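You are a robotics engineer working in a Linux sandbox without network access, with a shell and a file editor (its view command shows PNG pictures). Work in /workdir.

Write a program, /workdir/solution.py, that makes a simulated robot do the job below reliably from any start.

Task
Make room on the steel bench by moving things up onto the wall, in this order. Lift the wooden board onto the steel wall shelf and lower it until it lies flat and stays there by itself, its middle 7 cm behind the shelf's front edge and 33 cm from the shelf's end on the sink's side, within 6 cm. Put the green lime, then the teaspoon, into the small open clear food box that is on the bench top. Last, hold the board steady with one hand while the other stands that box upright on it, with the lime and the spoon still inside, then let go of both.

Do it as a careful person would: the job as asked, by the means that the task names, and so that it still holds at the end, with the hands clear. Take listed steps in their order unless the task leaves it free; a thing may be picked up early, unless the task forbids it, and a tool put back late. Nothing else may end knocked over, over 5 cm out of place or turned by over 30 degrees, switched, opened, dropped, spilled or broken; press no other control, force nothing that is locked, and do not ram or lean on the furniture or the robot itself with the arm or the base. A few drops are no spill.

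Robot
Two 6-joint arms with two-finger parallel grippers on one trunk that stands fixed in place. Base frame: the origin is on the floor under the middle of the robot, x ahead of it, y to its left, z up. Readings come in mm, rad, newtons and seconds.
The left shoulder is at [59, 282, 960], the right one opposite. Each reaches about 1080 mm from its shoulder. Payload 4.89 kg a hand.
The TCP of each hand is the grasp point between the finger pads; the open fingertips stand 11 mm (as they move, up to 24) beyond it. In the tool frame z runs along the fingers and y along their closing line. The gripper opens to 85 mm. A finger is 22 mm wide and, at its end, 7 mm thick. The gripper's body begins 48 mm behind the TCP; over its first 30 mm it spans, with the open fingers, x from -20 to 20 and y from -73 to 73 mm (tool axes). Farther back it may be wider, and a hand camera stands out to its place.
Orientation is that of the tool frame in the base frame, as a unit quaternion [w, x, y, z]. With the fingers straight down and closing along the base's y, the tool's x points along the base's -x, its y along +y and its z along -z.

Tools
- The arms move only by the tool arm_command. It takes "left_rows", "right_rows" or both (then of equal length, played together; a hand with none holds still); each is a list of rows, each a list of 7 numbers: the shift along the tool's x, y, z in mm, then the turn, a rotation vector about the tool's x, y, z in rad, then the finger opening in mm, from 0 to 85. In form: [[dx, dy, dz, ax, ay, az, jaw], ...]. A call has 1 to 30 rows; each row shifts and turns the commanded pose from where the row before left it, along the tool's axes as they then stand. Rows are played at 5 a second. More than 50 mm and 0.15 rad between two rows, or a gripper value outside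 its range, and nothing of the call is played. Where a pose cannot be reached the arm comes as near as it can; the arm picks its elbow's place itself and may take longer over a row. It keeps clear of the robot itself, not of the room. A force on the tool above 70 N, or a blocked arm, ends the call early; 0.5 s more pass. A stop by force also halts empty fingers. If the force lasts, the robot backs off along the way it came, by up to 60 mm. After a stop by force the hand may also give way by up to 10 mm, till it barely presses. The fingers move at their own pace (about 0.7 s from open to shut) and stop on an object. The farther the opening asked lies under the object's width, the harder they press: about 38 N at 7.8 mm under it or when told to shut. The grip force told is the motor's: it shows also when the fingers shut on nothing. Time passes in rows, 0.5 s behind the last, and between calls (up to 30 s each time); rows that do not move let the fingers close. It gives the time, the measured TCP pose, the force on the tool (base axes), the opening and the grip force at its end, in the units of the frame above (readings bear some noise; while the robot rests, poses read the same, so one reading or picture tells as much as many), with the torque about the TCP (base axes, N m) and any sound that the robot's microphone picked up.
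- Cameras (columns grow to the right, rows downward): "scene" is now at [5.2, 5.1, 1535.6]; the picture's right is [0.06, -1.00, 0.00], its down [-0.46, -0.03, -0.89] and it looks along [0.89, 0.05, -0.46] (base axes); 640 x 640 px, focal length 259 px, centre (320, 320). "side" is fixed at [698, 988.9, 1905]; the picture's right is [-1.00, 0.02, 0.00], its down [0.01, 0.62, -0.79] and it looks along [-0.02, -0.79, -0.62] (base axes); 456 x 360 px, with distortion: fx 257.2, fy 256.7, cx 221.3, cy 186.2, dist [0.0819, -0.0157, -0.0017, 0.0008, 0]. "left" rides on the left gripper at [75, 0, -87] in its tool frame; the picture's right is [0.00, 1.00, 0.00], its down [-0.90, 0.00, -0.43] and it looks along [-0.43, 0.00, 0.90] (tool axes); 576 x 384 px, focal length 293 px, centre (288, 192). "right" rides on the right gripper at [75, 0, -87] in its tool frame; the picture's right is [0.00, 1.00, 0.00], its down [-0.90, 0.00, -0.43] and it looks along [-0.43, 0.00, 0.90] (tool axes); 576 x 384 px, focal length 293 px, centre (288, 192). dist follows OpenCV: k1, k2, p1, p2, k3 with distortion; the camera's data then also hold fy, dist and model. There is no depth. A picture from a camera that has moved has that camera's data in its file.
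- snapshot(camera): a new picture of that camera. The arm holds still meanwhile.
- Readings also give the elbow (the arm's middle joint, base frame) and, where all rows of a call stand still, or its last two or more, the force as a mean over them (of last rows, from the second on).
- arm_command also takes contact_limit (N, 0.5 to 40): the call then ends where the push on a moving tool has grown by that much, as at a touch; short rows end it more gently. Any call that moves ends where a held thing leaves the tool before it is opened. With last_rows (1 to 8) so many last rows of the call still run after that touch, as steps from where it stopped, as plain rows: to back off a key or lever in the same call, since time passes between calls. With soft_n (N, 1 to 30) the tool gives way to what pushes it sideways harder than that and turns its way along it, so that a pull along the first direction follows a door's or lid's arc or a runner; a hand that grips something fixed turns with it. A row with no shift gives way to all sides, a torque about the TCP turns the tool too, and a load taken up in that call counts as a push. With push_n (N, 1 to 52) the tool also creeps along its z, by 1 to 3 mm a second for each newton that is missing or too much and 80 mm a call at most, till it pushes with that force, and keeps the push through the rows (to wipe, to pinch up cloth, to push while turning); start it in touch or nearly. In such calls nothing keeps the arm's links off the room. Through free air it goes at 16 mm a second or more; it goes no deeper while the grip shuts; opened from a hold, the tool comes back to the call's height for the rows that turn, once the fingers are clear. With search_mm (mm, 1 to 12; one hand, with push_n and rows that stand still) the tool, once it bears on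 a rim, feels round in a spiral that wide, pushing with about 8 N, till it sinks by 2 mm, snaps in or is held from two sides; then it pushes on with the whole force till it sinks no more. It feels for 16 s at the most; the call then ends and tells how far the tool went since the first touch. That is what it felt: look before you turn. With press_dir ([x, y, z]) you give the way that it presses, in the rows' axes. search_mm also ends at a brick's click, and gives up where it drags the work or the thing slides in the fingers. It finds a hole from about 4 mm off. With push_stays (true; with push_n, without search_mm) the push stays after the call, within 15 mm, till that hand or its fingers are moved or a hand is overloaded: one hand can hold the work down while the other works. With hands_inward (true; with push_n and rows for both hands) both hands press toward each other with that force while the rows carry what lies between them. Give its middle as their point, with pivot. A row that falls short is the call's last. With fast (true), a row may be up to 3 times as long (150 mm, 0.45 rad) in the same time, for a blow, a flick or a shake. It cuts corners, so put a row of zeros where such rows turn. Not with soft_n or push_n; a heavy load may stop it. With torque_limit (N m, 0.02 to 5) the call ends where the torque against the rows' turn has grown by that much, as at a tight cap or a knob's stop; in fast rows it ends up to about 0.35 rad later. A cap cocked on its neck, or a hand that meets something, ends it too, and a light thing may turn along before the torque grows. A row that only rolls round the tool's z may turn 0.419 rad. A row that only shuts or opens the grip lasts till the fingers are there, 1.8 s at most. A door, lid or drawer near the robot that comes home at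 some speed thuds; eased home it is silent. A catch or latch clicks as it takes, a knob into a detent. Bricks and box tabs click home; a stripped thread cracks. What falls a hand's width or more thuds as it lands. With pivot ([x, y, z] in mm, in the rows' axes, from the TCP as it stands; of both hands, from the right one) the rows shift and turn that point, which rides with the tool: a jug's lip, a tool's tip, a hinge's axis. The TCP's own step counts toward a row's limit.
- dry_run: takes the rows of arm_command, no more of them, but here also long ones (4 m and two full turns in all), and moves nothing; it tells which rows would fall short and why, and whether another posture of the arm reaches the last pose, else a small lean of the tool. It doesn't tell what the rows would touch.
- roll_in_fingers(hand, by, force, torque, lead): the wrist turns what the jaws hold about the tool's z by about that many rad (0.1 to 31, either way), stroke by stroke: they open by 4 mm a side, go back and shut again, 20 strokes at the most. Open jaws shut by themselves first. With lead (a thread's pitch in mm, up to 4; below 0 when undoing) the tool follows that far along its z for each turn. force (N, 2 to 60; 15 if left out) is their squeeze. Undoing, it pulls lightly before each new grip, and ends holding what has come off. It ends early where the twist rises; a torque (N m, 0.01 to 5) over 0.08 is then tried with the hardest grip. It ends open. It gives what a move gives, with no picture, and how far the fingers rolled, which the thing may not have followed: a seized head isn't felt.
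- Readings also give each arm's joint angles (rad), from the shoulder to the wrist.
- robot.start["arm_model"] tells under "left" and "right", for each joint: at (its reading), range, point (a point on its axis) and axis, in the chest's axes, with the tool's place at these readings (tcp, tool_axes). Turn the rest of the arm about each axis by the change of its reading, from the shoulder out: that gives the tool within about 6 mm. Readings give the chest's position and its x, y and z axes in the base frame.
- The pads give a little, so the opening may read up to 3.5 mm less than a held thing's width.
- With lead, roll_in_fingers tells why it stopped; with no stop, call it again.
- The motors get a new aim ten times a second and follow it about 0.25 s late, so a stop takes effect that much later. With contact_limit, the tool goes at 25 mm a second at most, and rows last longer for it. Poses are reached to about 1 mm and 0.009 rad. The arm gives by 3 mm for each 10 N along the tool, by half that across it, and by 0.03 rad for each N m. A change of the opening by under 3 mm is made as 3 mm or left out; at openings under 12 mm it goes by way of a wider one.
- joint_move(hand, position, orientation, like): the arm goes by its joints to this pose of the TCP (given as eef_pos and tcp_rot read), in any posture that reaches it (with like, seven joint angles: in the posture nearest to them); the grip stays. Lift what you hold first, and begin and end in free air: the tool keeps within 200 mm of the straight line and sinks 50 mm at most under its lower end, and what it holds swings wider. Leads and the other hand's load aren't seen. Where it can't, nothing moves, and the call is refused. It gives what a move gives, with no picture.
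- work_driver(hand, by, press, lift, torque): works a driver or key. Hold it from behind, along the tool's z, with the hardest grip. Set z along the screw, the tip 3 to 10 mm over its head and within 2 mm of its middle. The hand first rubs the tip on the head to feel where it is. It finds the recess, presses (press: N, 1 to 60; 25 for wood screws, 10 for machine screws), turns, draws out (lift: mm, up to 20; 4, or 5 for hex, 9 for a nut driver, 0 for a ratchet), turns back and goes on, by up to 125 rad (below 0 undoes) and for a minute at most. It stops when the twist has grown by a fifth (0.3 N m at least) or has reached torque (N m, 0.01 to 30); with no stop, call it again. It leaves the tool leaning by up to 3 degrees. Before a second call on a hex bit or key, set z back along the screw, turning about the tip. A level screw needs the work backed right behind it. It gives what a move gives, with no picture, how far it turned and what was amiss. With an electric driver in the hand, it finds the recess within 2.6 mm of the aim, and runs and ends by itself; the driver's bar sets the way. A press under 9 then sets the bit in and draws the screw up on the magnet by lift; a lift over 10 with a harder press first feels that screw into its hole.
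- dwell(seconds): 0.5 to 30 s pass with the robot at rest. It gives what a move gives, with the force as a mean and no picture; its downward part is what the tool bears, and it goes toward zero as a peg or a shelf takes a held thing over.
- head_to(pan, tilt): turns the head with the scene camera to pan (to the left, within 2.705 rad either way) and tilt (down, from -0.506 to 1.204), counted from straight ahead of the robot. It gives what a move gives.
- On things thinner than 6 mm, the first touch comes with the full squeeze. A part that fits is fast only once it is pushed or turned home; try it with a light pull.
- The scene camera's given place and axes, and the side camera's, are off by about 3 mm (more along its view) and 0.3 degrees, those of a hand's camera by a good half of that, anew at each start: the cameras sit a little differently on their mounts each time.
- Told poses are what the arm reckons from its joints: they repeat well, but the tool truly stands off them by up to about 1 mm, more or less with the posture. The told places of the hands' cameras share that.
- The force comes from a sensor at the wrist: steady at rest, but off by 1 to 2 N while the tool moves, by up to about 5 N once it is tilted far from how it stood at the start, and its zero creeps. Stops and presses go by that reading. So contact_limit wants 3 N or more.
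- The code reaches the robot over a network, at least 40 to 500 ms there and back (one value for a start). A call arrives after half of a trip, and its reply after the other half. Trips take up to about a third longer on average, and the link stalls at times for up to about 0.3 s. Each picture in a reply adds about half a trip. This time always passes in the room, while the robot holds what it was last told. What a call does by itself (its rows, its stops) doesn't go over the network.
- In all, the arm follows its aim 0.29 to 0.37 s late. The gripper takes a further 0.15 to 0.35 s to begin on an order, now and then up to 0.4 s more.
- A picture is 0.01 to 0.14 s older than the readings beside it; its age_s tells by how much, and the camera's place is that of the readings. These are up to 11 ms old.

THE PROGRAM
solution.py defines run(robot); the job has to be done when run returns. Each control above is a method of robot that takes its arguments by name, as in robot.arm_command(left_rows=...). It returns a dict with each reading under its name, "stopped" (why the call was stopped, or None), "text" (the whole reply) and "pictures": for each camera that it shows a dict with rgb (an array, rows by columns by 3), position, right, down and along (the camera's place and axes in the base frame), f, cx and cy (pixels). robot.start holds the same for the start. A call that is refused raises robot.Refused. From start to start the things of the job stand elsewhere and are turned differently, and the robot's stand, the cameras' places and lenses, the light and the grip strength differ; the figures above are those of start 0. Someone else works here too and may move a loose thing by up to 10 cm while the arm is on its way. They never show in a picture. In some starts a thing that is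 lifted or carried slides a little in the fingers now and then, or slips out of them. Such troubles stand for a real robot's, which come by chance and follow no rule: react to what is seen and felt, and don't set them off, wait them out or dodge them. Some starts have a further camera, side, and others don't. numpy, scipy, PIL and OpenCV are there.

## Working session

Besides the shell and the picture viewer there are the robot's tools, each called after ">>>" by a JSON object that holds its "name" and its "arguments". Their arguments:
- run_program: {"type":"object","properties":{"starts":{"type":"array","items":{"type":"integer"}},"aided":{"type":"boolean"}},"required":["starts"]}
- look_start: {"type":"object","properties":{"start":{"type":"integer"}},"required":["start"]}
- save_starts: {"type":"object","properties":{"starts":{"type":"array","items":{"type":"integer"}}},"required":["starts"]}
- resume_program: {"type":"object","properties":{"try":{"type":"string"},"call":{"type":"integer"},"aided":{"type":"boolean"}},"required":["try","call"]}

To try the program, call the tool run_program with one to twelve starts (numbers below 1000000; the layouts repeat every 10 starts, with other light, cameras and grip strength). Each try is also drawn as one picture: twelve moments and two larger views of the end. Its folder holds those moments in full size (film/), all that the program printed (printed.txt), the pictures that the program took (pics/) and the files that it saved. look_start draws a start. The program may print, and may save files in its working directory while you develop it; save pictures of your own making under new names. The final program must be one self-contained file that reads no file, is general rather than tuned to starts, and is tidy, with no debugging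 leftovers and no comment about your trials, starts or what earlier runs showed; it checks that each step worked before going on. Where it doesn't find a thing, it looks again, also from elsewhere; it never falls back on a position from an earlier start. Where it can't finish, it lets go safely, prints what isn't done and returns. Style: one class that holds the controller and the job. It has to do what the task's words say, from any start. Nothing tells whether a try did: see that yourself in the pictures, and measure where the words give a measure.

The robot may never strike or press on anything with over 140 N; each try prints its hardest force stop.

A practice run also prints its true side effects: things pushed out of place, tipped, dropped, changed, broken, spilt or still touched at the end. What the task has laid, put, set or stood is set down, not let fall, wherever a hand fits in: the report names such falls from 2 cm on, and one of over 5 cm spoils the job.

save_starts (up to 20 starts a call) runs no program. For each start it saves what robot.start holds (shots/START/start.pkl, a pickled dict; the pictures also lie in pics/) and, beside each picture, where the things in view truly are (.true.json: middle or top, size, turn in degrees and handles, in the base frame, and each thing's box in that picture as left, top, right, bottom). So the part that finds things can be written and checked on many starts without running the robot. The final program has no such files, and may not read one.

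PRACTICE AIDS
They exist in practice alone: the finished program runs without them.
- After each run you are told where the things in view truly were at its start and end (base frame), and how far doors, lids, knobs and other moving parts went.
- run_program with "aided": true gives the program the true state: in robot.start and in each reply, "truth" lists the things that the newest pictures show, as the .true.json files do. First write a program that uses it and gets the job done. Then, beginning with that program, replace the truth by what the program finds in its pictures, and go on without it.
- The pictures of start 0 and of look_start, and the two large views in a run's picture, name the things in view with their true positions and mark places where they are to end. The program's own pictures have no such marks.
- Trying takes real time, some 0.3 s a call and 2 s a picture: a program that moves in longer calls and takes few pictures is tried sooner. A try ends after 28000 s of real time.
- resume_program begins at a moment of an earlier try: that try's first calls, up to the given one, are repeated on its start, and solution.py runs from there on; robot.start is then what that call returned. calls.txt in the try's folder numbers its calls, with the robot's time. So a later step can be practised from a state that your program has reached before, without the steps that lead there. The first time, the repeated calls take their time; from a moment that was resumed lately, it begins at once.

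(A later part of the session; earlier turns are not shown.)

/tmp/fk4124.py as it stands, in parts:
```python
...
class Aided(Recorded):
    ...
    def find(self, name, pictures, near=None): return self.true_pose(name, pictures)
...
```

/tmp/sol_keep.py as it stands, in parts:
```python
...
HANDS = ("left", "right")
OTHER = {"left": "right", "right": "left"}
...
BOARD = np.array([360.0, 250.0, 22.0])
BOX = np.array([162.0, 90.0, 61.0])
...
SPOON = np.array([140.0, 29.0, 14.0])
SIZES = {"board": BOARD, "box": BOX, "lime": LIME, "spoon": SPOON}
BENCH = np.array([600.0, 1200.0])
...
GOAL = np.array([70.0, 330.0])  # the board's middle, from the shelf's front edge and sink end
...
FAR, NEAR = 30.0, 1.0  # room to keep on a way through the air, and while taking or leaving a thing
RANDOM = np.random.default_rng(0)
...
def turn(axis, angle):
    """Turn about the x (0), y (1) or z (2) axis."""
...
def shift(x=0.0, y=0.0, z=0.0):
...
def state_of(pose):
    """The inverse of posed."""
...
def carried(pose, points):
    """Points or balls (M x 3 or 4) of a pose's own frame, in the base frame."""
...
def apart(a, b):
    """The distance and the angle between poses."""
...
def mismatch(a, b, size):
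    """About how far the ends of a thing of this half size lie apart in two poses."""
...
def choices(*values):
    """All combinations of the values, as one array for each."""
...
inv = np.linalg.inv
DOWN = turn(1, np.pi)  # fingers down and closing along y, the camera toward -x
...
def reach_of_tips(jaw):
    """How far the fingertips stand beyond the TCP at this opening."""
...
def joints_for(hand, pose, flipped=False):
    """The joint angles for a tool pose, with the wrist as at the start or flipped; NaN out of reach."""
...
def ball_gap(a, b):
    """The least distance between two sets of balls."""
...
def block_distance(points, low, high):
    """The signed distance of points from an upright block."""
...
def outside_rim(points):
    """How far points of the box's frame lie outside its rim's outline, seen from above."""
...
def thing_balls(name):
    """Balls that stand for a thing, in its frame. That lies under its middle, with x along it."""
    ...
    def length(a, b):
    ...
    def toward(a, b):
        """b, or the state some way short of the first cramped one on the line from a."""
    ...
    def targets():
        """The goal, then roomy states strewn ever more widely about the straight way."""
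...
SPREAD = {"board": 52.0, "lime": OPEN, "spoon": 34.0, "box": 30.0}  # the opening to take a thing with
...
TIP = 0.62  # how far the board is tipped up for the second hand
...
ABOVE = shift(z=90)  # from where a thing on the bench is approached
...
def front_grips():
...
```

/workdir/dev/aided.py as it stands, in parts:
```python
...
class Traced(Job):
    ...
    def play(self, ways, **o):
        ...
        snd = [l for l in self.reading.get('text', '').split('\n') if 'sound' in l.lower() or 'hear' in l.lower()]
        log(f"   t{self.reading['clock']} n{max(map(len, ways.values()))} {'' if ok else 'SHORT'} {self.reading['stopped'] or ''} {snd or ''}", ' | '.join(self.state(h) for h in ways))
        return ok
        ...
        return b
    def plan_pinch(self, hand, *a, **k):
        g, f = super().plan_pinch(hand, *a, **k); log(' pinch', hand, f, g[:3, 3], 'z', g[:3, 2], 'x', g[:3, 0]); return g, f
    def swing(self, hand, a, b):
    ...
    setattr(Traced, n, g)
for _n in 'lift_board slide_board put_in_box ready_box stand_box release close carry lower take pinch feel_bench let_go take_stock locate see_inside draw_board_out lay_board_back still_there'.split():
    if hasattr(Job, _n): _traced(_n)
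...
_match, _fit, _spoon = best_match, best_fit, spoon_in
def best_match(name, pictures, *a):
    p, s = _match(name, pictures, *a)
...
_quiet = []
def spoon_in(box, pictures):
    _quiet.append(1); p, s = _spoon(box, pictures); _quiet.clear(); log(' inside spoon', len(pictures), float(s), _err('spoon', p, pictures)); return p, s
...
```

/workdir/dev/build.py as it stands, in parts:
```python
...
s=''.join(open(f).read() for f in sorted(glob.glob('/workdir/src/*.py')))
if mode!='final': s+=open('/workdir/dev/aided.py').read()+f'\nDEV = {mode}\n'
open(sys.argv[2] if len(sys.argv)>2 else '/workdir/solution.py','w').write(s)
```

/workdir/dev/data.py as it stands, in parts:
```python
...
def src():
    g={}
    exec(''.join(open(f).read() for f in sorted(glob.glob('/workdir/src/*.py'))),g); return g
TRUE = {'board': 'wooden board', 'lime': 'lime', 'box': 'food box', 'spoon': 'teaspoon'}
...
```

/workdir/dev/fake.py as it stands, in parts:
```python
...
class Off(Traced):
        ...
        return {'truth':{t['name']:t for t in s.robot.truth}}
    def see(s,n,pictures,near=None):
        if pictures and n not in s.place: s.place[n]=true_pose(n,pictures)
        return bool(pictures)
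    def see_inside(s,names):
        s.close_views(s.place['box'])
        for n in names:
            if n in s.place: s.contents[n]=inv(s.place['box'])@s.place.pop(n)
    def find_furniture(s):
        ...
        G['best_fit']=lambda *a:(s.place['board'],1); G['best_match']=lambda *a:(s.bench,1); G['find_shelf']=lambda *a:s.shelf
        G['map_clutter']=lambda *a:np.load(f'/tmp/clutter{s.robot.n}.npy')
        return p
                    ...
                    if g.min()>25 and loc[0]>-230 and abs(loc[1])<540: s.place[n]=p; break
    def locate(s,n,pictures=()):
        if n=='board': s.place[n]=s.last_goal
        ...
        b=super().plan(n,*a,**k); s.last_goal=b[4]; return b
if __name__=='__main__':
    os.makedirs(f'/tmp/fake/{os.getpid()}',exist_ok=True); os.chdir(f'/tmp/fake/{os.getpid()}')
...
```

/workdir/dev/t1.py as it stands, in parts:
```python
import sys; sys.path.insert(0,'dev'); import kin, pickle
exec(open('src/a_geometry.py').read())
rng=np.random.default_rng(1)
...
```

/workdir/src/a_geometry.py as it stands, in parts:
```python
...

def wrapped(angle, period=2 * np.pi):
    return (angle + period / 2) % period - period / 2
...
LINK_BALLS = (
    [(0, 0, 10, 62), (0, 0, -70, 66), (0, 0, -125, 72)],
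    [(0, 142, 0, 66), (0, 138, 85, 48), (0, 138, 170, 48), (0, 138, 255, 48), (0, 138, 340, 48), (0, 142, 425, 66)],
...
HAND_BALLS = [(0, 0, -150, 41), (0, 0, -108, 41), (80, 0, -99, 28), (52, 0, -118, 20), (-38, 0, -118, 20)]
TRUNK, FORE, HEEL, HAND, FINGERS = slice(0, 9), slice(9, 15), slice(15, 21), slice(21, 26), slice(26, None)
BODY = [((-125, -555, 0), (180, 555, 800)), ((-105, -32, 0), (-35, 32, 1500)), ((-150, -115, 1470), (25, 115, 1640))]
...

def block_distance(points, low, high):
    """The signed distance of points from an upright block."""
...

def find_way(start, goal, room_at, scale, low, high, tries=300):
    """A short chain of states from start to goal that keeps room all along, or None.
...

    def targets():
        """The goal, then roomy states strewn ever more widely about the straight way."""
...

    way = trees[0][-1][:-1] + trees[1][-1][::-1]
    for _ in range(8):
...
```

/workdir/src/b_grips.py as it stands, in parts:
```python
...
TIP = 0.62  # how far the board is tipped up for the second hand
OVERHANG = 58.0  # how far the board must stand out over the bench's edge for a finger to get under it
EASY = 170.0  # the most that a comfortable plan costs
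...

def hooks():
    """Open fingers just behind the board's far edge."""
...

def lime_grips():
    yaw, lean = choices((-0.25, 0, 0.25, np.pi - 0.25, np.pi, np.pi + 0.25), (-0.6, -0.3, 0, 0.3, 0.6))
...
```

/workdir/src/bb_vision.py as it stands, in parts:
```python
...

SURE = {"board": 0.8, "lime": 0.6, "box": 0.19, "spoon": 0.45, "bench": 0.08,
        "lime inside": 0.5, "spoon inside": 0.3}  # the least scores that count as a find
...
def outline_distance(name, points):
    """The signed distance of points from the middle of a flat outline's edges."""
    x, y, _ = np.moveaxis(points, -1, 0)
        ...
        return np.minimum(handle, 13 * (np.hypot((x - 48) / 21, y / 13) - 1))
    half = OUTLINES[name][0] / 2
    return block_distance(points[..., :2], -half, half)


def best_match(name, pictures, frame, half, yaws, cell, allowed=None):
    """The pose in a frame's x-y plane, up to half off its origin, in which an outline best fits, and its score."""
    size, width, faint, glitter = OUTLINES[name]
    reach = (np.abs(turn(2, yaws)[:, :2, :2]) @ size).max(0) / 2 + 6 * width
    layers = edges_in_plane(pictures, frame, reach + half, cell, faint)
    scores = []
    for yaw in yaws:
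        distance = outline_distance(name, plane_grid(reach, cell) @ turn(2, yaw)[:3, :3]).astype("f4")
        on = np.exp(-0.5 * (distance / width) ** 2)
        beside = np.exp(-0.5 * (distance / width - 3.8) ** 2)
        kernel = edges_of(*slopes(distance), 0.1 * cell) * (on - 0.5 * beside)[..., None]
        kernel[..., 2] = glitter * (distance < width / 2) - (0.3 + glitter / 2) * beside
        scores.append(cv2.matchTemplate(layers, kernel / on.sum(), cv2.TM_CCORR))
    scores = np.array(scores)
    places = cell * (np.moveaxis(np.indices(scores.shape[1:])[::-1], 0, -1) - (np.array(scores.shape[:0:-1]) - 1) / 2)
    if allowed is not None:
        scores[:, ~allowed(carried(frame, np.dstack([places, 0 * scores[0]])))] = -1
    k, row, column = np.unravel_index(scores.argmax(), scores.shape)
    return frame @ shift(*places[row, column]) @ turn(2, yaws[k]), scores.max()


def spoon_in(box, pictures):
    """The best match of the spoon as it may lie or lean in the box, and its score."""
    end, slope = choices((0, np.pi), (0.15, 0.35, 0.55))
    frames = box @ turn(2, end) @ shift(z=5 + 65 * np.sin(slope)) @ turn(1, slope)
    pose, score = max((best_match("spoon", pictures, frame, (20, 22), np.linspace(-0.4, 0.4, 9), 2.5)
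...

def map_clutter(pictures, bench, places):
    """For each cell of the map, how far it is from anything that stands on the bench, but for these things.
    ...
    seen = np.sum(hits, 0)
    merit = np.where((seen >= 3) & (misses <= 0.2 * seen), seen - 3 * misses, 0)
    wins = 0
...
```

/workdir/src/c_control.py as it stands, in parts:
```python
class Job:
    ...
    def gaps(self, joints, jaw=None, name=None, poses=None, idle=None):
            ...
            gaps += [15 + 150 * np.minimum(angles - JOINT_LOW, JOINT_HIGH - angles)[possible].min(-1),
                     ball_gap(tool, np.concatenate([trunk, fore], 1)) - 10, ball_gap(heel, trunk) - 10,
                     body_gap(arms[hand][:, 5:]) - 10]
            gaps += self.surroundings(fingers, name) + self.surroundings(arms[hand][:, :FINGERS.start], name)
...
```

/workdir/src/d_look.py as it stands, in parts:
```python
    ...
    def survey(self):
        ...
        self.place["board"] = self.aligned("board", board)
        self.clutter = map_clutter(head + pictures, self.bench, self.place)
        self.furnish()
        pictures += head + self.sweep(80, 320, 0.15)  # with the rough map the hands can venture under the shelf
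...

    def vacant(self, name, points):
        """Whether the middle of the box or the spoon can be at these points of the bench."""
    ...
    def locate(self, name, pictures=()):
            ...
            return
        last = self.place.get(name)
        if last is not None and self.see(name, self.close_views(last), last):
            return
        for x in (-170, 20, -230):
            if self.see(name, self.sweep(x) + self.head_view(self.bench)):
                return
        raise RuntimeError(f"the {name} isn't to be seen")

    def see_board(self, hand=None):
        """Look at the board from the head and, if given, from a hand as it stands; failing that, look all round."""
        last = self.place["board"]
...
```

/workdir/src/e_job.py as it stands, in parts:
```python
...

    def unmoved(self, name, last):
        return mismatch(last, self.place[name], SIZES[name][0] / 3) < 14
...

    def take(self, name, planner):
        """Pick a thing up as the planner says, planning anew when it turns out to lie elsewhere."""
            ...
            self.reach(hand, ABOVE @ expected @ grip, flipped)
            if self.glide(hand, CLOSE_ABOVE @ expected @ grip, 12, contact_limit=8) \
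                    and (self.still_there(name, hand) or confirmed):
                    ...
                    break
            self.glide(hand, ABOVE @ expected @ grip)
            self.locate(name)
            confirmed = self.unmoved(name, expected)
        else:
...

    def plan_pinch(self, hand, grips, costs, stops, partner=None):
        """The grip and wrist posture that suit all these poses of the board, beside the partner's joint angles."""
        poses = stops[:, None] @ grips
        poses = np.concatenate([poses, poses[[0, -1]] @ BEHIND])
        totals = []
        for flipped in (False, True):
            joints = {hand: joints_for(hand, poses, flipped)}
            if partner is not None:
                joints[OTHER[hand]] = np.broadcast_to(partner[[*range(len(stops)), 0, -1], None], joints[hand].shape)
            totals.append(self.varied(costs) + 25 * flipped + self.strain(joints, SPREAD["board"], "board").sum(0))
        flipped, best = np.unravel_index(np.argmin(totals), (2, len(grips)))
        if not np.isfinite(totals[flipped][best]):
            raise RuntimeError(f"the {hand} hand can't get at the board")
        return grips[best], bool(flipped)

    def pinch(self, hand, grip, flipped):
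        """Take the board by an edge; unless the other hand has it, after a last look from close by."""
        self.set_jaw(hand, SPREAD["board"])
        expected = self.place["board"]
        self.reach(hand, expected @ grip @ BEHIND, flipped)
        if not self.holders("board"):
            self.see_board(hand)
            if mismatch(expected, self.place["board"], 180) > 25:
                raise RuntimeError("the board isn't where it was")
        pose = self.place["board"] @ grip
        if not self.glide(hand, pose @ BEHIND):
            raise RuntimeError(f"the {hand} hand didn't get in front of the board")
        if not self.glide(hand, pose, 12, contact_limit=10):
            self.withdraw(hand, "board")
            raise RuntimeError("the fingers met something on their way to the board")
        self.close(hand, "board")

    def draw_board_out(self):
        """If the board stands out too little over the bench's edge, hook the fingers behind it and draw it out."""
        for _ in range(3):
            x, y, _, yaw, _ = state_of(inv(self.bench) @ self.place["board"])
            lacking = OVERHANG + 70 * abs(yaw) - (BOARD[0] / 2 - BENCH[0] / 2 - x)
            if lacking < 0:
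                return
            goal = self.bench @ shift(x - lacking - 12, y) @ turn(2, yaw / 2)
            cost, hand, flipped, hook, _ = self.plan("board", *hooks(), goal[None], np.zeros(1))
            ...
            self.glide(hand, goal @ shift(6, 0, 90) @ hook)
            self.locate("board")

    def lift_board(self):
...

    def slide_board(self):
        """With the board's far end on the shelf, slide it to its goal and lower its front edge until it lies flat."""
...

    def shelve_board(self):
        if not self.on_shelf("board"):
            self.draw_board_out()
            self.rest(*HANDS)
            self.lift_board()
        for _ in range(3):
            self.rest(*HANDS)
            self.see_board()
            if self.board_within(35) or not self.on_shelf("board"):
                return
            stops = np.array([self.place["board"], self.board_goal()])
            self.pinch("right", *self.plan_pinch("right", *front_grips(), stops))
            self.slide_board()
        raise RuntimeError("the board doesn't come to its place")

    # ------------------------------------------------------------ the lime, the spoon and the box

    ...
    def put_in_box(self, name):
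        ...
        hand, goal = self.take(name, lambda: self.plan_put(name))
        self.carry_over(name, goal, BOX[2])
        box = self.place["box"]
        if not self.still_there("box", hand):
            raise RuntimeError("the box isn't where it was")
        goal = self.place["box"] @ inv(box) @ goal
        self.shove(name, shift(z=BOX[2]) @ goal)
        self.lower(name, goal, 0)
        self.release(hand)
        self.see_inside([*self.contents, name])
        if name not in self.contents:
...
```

View /tmp/a.png

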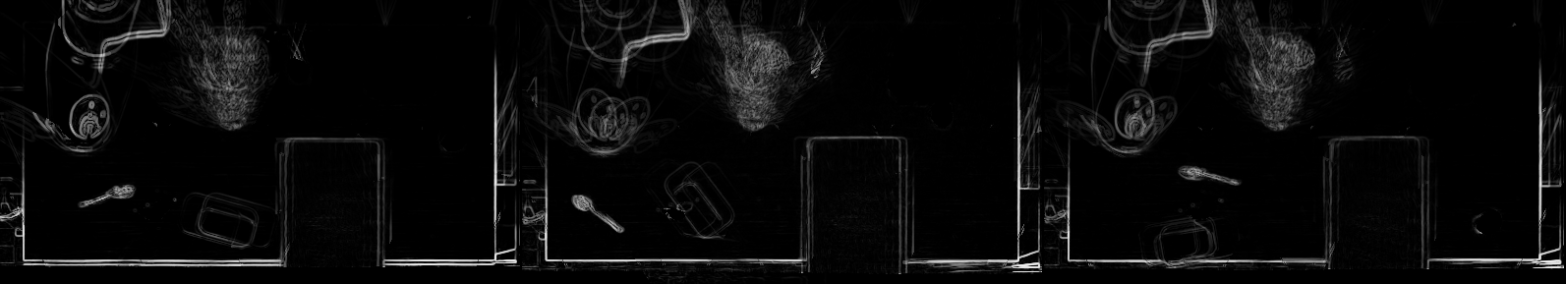

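```bash
cd /workdir && cat > dev/sub.py <<'E'
def sub(path, old, new, count=1):
    path='/workdir/src/'+{'a':'a_geometry','b':'b_grips','v':'bb_vision','c':'c_control','d':'d_look','e':'e_job'}[path]+'.py' if len(path)==1 else path
    s=open(path).read(); assert old in s,(path,old); open(path,'w').write(s.replace(old,new,count))
def cut(path, start, end, new):
    path='/workdir/src/'+{'a':'a_geometry','b':'b_grips','v':'bb_vision','c':'c_control','d':'d_look','e':'e_job'}[path]+'.py' if len(path)==1 else path
    s=open(path).read(); a=s.index(start); b=s.index(end,a) if end else len(s); open(path,'w').write(s[:a]+new+s[b:])
E
python - <<'E'
exec(open('/workdir/dev/sub.py').read())
# robot shape
sub('a','[(0, 0, 10, 62), (0, 0, -70, 66), (0, 0, -125, 72)],','[(0, 0, 10, 62), (0, 0, -70, 66), (0, 0, -125, 72), (0, 196, -60, 6)],')
sub('a','slice(0, 9), slice(9, 15), slice(15, 21), slice(21, 26), slice(26, None)','slice(0, 10), slice(10, 16), slice(16, 22), slice(22, 27), slice(27, None)')
sub('c','ball_gap(heel, trunk) - 10','ball_gap(heel, trunk) - 24')
sub('c','arms[hand][:, 5:]','arms[hand][:, 6:]')
cut('a','    def targets():','    way = trees','''    def meet(spread):
        """Grow the trees toward the goal, then toward roomy states strewn about the straight way."""
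        middles = ends[0] + np.clip(RANDOM.uniform(-0.3, 1.3, (150, 1)), 0, 1) * (ends[1] - ends[0])
        states = np.clip(middles + spread * RANDOM.normal(size=middles.shape) / scale, low, high)
        for count, target in enumerate([ends[1], *states[room_at(states) > wanted][:25]]):
            for tree in trees[::-1] if count % 2 else trees:
                chain = tree[np.argmin(length(np.array([chain[-1] for chain in tree]), target))]
                target = toward(chain[-1], target)
                tree.append(chain + [target])
            if np.array_equal(trees[0][-1][-1], trees[1][-1][-1]):
                return True
        return False

    wanted = FAR
    if np.array_equal(toward(*ends), ends[1]):
        return list(ends)
    trees = [[ends[0]]], [[ends[1]]]
    for stage in range(12):
        wanted = FAR * max(1 - stage / 8, 0.2)
        if meet(90 + 22 * stage):
            break
    else:
        return None

''')
sub('a','low, high, tries=300):','low, high):')
# vision
sub('v','''    half = OUTLINES[name][0] / 2
    return block_distance(points[..., :2], -half, half)''','''    half = OUTLINES[name][0] / 2
    return block_distance(points[..., :2], -half, half) * (-1 if name == "bench" else 1)''')
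sub('v','''"""The signed distance of points from the middle of a flat outline's edges."""''','''"""The distance of points from the middle of a flat outline's edges, above zero on the side that is bare."""''')
cut('v','def best_match','def spoon_in','''def best_match(name, pictures, frame, half, yaws, cell, allowed=None):
    """The pose in a frame's x-y plane, up to half off its origin, in which an outline best fits, and its score.

    allowed tells at which points edges count.
    """
    size, width, faint, glitter = OUTLINES[name]
    reach = (np.abs(turn(2, yaws)[:, :2, :2]) @ size).max(0) / 2 + 6 * width
    layers = edges_in_plane(pictures, frame, reach + half, cell, faint)
    if allowed is not None:
        layers[~allowed(carried(frame, plane_grid(reach + half, cell)))] = 0
    scores = []
    for yaw in yaws:
        distance = outline_distance(name, plane_grid(reach, cell) @ turn(2, yaw)[:3, :3]).astype("f4")
        on = np.exp(-0.5 * (distance / width) ** 2)
        beside = np.exp(-0.5 * (distance / width - 3.8) ** 2)
        kernel = edges_of(*slopes(distance), 0.1 * cell) * (on - 0.5 * beside)[..., None]
        kernel[..., 2] = glitter * (distance < width / 2) - (0.3 + glitter / 2) * beside
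        scores.append(cv2.matchTemplate(layers, kernel / on.sum(), cv2.TM_CCORR))
    scores = np.array(scores)
    k, row, column = np.unravel_index(scores.argmax(), scores.shape)
    y, x = cell * (np.array([row, column]) - (np.array(scores.shape[1:]) - 1) / 2)
    return frame @ shift(x, y) @ turn(2, yaws[k]), scores.max()


''')
sub('v','SURE = {"board": 0.8','SURE = {"board": 0.7')
cut('d','    def vacant','    def see(','''    def bare(self, points):
        """Whether points lie over the bench's top, and beside the board and the box as far as they are on it."""
        flats = [(self.bench, BENCH - 20, -1)]
        flats += [(self.place[name], SIZES[name][:2] + 10, 1) for name in ("board", "box") if not self.on_shelf(name)]
        return np.all([side * block_distance(carried(inv(pose), points)[..., :2], -size / 2, size / 2) > 0
                       for pose, size, side in flats], 0)

''')
cut('d','    def see(','    def locate','''    def find(self, name, pictures, near=None):
        """A thing's pose, if the pictures show it: level with and close to near, or else anywhere on the bench."""
        around, half = (self.bench @ shift(-40), BENCH / 2 - (40, 0)) if near is None else (near, (120, 120))
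        if not pictures:
            return None
        if name == "box":
            pose, score = best_match(name, pictures, around @ shift(z=BOX[2]), half, np.arange(0, np.pi, 0.07), 2.5)
            pose = pose @ shift(z=-BOX[2])
        elif name == "spoon":
            middle = shift(z=SPOON[2] / 2)
            pose, score = best_match(name, pictures, around @ middle, half, np.arange(0, 2 * np.pi, 0.07), 2.5, self.bare)
            pose = pose @ inv(middle)
        else:
            pose, score = best_fit(name, pictures, around, 2)
        return self.aligned(name, pose) if score > SURE[name] else None

    def see(self, name, pictures, near=None):
        """Take a thing's place from the pictures; tells whether they show it."""
        pose = self.find(name, pictures, near)
        if pose is not None:
            self.place[name] = pose
        return pose is not None

    def still_there(self, name, hand):
        """Whether a last look from a hand close by finds a thing at its place."""
        pose = self.find(name, [self.snap(hand)], self.place[name])
        return pose is not None and alike(name, pose, self.place[name])

''')
cut('d','        last = self.place.get(name)','    def see_inside','''        last = self.place.get(name)
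        for near in [] if last is None else [last, self.board_goal()] if name == "board" else [last]:
            if self.see(name, self.close_views(near), near):
                return
        for x in (-170, 20, -230):
            if self.see(name, self.sweep(x) + self.head_view(self.bench)):
                return
        raise RuntimeError(f"the {name} isn't to be seen")

''')
sub('d','''        self.rest(*HANDS)
        self.see_board()
''','''        self.locate("board")
''')
sub('d','''        self.clutter = map_clutter(head + pictures, self.bench, self.place)
''','''        self.clutter = map_clutter(head + pictures, self.bench, self.place, least=2) - 40
''')
sub('v','def map_clutter(pictures, bench, places):','def map_clutter(pictures, bench, places, least=3):')
sub('v','(seen >= 3)','(seen >= least)')
sub('a','''def wrapped(''','''def alike(name, a, b):
    """Whether a thing lies in about the same way in two poses."""
    return mismatch(a, b, SIZES[name][0] / 3) < 14


def wrapped(''')
cut('e','    def unmoved','    def take(','')
sub('e','self.unmoved(name, expected)','alike(name, expected, self.place[name])')
cut('e','            if self.glide(hand, CLOSE_ABOVE @ expected','            self.glide(hand, ABOVE @ expected @ grip)\n','''            if self.glide(hand, CLOSE_ABOVE @ expected @ grip, 12, contact_limit=8) \\
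                    and (confirmed or self.still_there(name, hand)) \\
                    and self.glide(hand, shift(z=6 * (name == "spoon")) @ expected @ grip, 10, contact_limit=6):
                break
''')
cut('b','def hooks','def lime_grips','''def presses():
    """Open fingertips on the middle of the board."""
    yaw, lean = choices(np.pi / 2 * np.arange(4), (0, 0.2, 0.4))
    tips = shift(z=BOARD[2] + 1) @ turn(1, -lean) @ turn(2, yaw) @ DOWN
    return tips @ shift(z=-reach_of_tips(SPREAD["board"])), 80 * lean


''')
sub('b','OVERHANG = 58.0  # how far the board must stand out','OVERHANG = 70.0  # how far the board is to stand out')
cut('e','    def plan_pinch','    def slide_board','''    def plan_pinch(self, hand, grips, costs, stops, partner=None):
        """The cost, grip and wrist posture that suit all these poses of the board, beside the partner's joint angles."""
        poses = stops[:, None] @ grips
        poses = np.concatenate([poses, poses[[0, -1]] @ BEHIND])
        totals = []
        for flipped in (False, True):
            joints = {hand: joints_for(hand, poses, flipped)}
            if partner is not None:
                joints[OTHER[hand]] = np.broadcast_to(partner[[*range(len(stops)), 0, -1], None], joints[hand].shape)
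            totals.append(self.varied(costs) + 25 * flipped + self.strain(joints, SPREAD["board"], "board").sum(0))
        flipped, best = np.unravel_index(np.argmin(totals), (2, len(grips)))
        return totals[flipped][best], grips[best], bool(flipped)

    def pinch(self, hand, cost, grip, flipped):
        """Take the board by an edge; unless the other hand has it, after a last look from close by."""
        if not np.isfinite(cost):
            raise RuntimeError(f"the {hand} hand can't get at the board")
        self.set_jaw(hand, SPREAD["board"])
        pose = self.place["board"] @ grip
        self.reach(hand, pose @ BEHIND, flipped)
        if not self.holders("board") and not self.still_there("board", hand):
            raise RuntimeError("the board isn't where it was")
        self.glide(hand, pose, 12, contact_limit=10)
        if apart(self.aim[hand], pose)[0] > 10:
            self.withdraw(hand, "board")
            raise RuntimeError("the fingers met something on their way to the board")
        self.close(hand, "board")

    def landing(self):
        """The board's poses in front of the shelf, and with its far end on the shelf."""
        edge = self.board_goal() @ shift(-GOAL[0])
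        return edge @ shift(-BOARD[0] / 2 - 35, 0, 35), edge @ shift(-55)

    def plan_lift(self, board):
        """The right hand's pinch on the board's front edge, and the left hand's on its side."""
        stops = np.array([board, tipped(board, 0.1), tipped(board, TIP), *self.landing(), self.board_goal()])
        front = _, grip, flipped = self.plan_pinch("right", *front_grips(), stops)
        return front, self.plan_pinch("left", *side_grips(25), stops[2:5], joints_for("right", stops[2:5] @ grip, flipped))

    def liftable(self, board):
        return all(np.isfinite(cost) for cost, _, _ in self.plan_lift(board))

    def drag_board(self):
        """Drag the board by the fingertips to where it stands out over the bench's edge and both hands can get at it."""
        y = state_of(inv(self.bench) @ self.place["board"])[1] + np.array([0, 30, -30, 60, -60, 90, -90, 120, -120])
        spots = self.bench @ shift(BOARD[0] / 2 - BENCH[0] / 2 - OVERHANG, y)
        gaps = np.stack(self.surroundings(carried(spots, thing_balls("board")), "board")[len(self.blocks):], -1)
        goal = next((spot for spot in spots[gaps.min(-1) > 5] if self.liftable(spot) and self.liftable(shift(y=-8) @ spot)),
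                    None)
        if goal is None:
            raise RuntimeError("there is no place from which the board could be lifted")
        cost, hand, flipped, press, _ = self.plan("board", shift(z=8) @ presses()[0], presses()[1], goal[None], np.zeros(1))
        if not np.isfinite(cost):
            raise RuntimeError("no hand can drag the board")
        self.rest(OTHER[hand])
        self.set_jaw(hand, SPREAD["board"])
        self.reach(hand, ABOVE @ self.place["board"] @ press, flipped)
        self.glide(hand, self.place["board"] @ press, 10, contact_limit=6)
        self.glide(hand, shift(z=-22) @ self.aim[hand], 1.2, contact_limit=18)
        self.glide(hand, goal @ inv(self.place["board"]) @ self.aim[hand], 8)
        self.glide(hand, ABOVE @ self.aim[hand])
        self.place["board"] = goal
        self.locate("board")

    def lift_board(self):
        """One hand tips the board up so that the other can get under its side; both lift it to the shelf."""
        self.rest(*HANDS)
        flat, (before, resting) = self.place["board"], self.landing()
        front, side = self.plan_lift(flat)
        self.pinch("right", *front)
        if not self.move_held("board", lambda part: tipped(flat, TIP * part), 14):
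            raise RuntimeError("the board could not be tipped up")
        self.check_hold("board")
        self.pinch("left", *side)
        self.shove("board", CLEAR @ self.place["board"], 10)
        self.check_hold("board")
        self.carry("board", before, (-TIP, 0.3))
        self.check_hold("board")
        if not self.shove("board", shift(z=30) @ resting, 20):
            raise RuntimeError("the board didn't get over the shelf")
        self.shove("board", shift(z=-18) @ resting, 2, contact_limit=4)
        self.check_hold("board")
        self.release("left")
        self.slide_board()

''')
cut('e','    def shelve_board','    # ------------------------------------------------------------ the lime','''    def shelve_board(self):
        """Lift the board to the shelf, and see that it has come to lie at its goal."""
        if not self.on_shelf("board"):
            if not self.liftable(self.place["board"]):
                return self.drag_board()
            self.lift_board()
            self.locate("board")
        if self.on_shelf("board") and not self.board_within(35):
            self.rest(*HANDS)
            stops = np.array([self.place["board"], self.board_goal()])
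            self.pinch("right", *self.plan_pinch("right", *front_grips(), stops))
            self.slide_board()
            self.locate("board")

''')
cut('e','        self.carry_over(name, goal, BOX[2])\n        box','        self.lower(name, goal, 0)','''        self.carry_over(name, goal, BOX[2])
        if not self.still_there("box", hand):
            inside = inv(self.place["box"]) @ goal
            self.carry_over(name, self.origin[name], BOX[2])
            self.locate("box")
            self.rest(OTHER[hand])
            goal = self.place["box"] @ inside
            self.carry_over(name, goal, BOX[2])
''')
sub('/workdir/dev/aided.py',"g, f = super().plan_pinch(hand, *a, **k); log(' pinch', hand, f, g[:3, 3], 'z', g[:3, 2], 'x', g[:3, 0]); return g, f","c, g, f = super().plan_pinch(hand, *a, **k); log(' pinch', hand, float(c), f, g[:3, 3], 'z', g[:3, 2], 'x', g[:3, 0]); return c, g, f")
sub('/workdir/dev/aided.py',"draw_board_out","drag_board")
sub('/workdir/dev/aided.py',"""        log(f"   t{self.reading['clock']}""","""        if not ok and not self.reading['stopped']: snd += [l[:200] for l in self.reading.get('text', '').split('\\n') if 'short' in l]
        press = [l for l in self.reading.get('text', '').split('\\n') if l.startswith('hardest press')]
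        if press and press != getattr(self, 'press', None): self.press = press; snd += press
        log(f"   t{self.reading['clock']}""")
F='/workdir/dev/fake.py'
sub(F,"    def see_inside(s,names):","    def still_there(s,n,h): return True\n    def see_inside(s,names):")
sub(F,"            if n in s.place: s.contents[n]=inv(s.place['box'])@s.place.pop(n)","            if n in s.place and outside_rim((inv(s.place['box'])@s.place[n])[:3,3])<0: s.contents[n]=inv(s.place['box'])@s.place.pop(n)")
cut(F,"    def locate(s,n","if __name__","")
sub(F,"G['map_clutter']=lambda *a:","G['map_clutter']=lambda *a,**k:")
E
cat > /tmp/t.py <<'E'
exec(open('/workdir/dev/replay.py').read())
def err(P,T,per=np.pi): d=state_of(P)-state_of(T); d[3]=np.degrees(wrapped(d[3],per)); return d[:4].round()
for k in starts():
    S=load(k); sh=shelf_of(S); B=shift(sh[0],sh[1]+500,899); V=[prep(g,p) for p in S if 'survey' in p['by']]
    P,s=best_fit('board',V[:1],shift(700,0,900),150); b1,s1=best_match('bench',V[:1],shift(*P[:3,3]+(150,0,0)),(200,450),np.linspace(-.2,.2,51),4)
    b,s=best_match('bench',V[1:13],B@shift(5,8),(30,110),np.linspace(-.024,.024,13),2.5); o=[err(b1,B),round(s1,2),err(b,B),round(s,2)]
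    for p in S:
        if 'pinch' in p['by'][:3] and p['camera']!='scene' and not p['held']:
            T=truth(g,'board',p); P,s=best_fit('board',[prep(g,p)],T@shift(2,2,1),2); o+=['|',err(P,T),round(s,2)]
    print(k,*o[:13])
E
export OMP_NUM_THREADS=1; python /tmp/t.py
```

```text
110 [-5.  7.  7.  0.] 0.21 [-2.  0.  0.  0.] 0.2 | [-8. 18. -1.  6.] 0.93 | [-3.  0. -0. -0.] 0.94
111 [-0.  0.  4.  0.] 0.23 [-2.  0.  0.  0.] 0.2 | [ 4.  2. -1.  0.] 0.92 | [ 4. -4.  2. -1.] 0.97
112 [-0. -3. -1.  0.] 0.17 [-2.  0.  0.  0.] 0.21 | [ 8. 23. -1. -2.] 0.96 | [ 8. -5. -1.  1.] 0.93
113 [ 3. -8.  1.  0.] 0.21 [-2. -2.  0.  0.] 0.19 | [-0. 17. -1.  6.] 0.95 | [ 3. -4. -0. -0.] 0.97
114 [-4. -2.  1.  0.] 0.25 [ 0. -2.  0. -0.] 0.2 | [ 5.  2. -1.  1.] 0.95 | [ 1. -1.  2. -0.] 0.96
115 [-9. -2.  0.  0.] 0.23 [-2.  3.  0. -0.] 0.18 | [1. 2. 0. 1.] 0.98 | [ 4. -3.  0. -0.] 0.97
116 [-9.  1.  5.  0.] 0.23 [-2.  0.  0.  0.] 0.2 | [ 23. -16.  -1.   6.] 0.82 | [ 4. -4. -0. -0.] 0.96
117 [-2.  2. 11.  0.] 0.23 [0. 0. 0. 0.] 0.18 | [-2.  2.  0.  1.] 0.96 | [ 8. -9.  2.  0.] 0.96
118 [-4.  1.  3.  0.] 0.26 [-2. -2.  0.  0.] 0.21 | [-5. 17. -1.  9.] 0.95 | [14.  3.  1.  5.] 0.97
119 [-12.  -3.  15.   0.] 0.21 [-2.  0.  0. -0.] 0.2 | [-2.  9.  1.  4.] 0.98 | [22. 38.  3. 13.] 0.88
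122 [1. 2. 4. 0.] 0.17 [-2.  0.  0.  0.] 0.21 | [ 1. -2. -1. -2.] 0.9 | [ 5. 10. -1. -3.] 0.9
129 [-9. -9.  8. -0.] 0.21 [-2. -2.  0. -0.] 0.2 | [-1.  3. -1.  2.] 0.98 | [-2.  6. -1.  3.] 0.98 | [-3.  7. -1.  2.] 0.96
```

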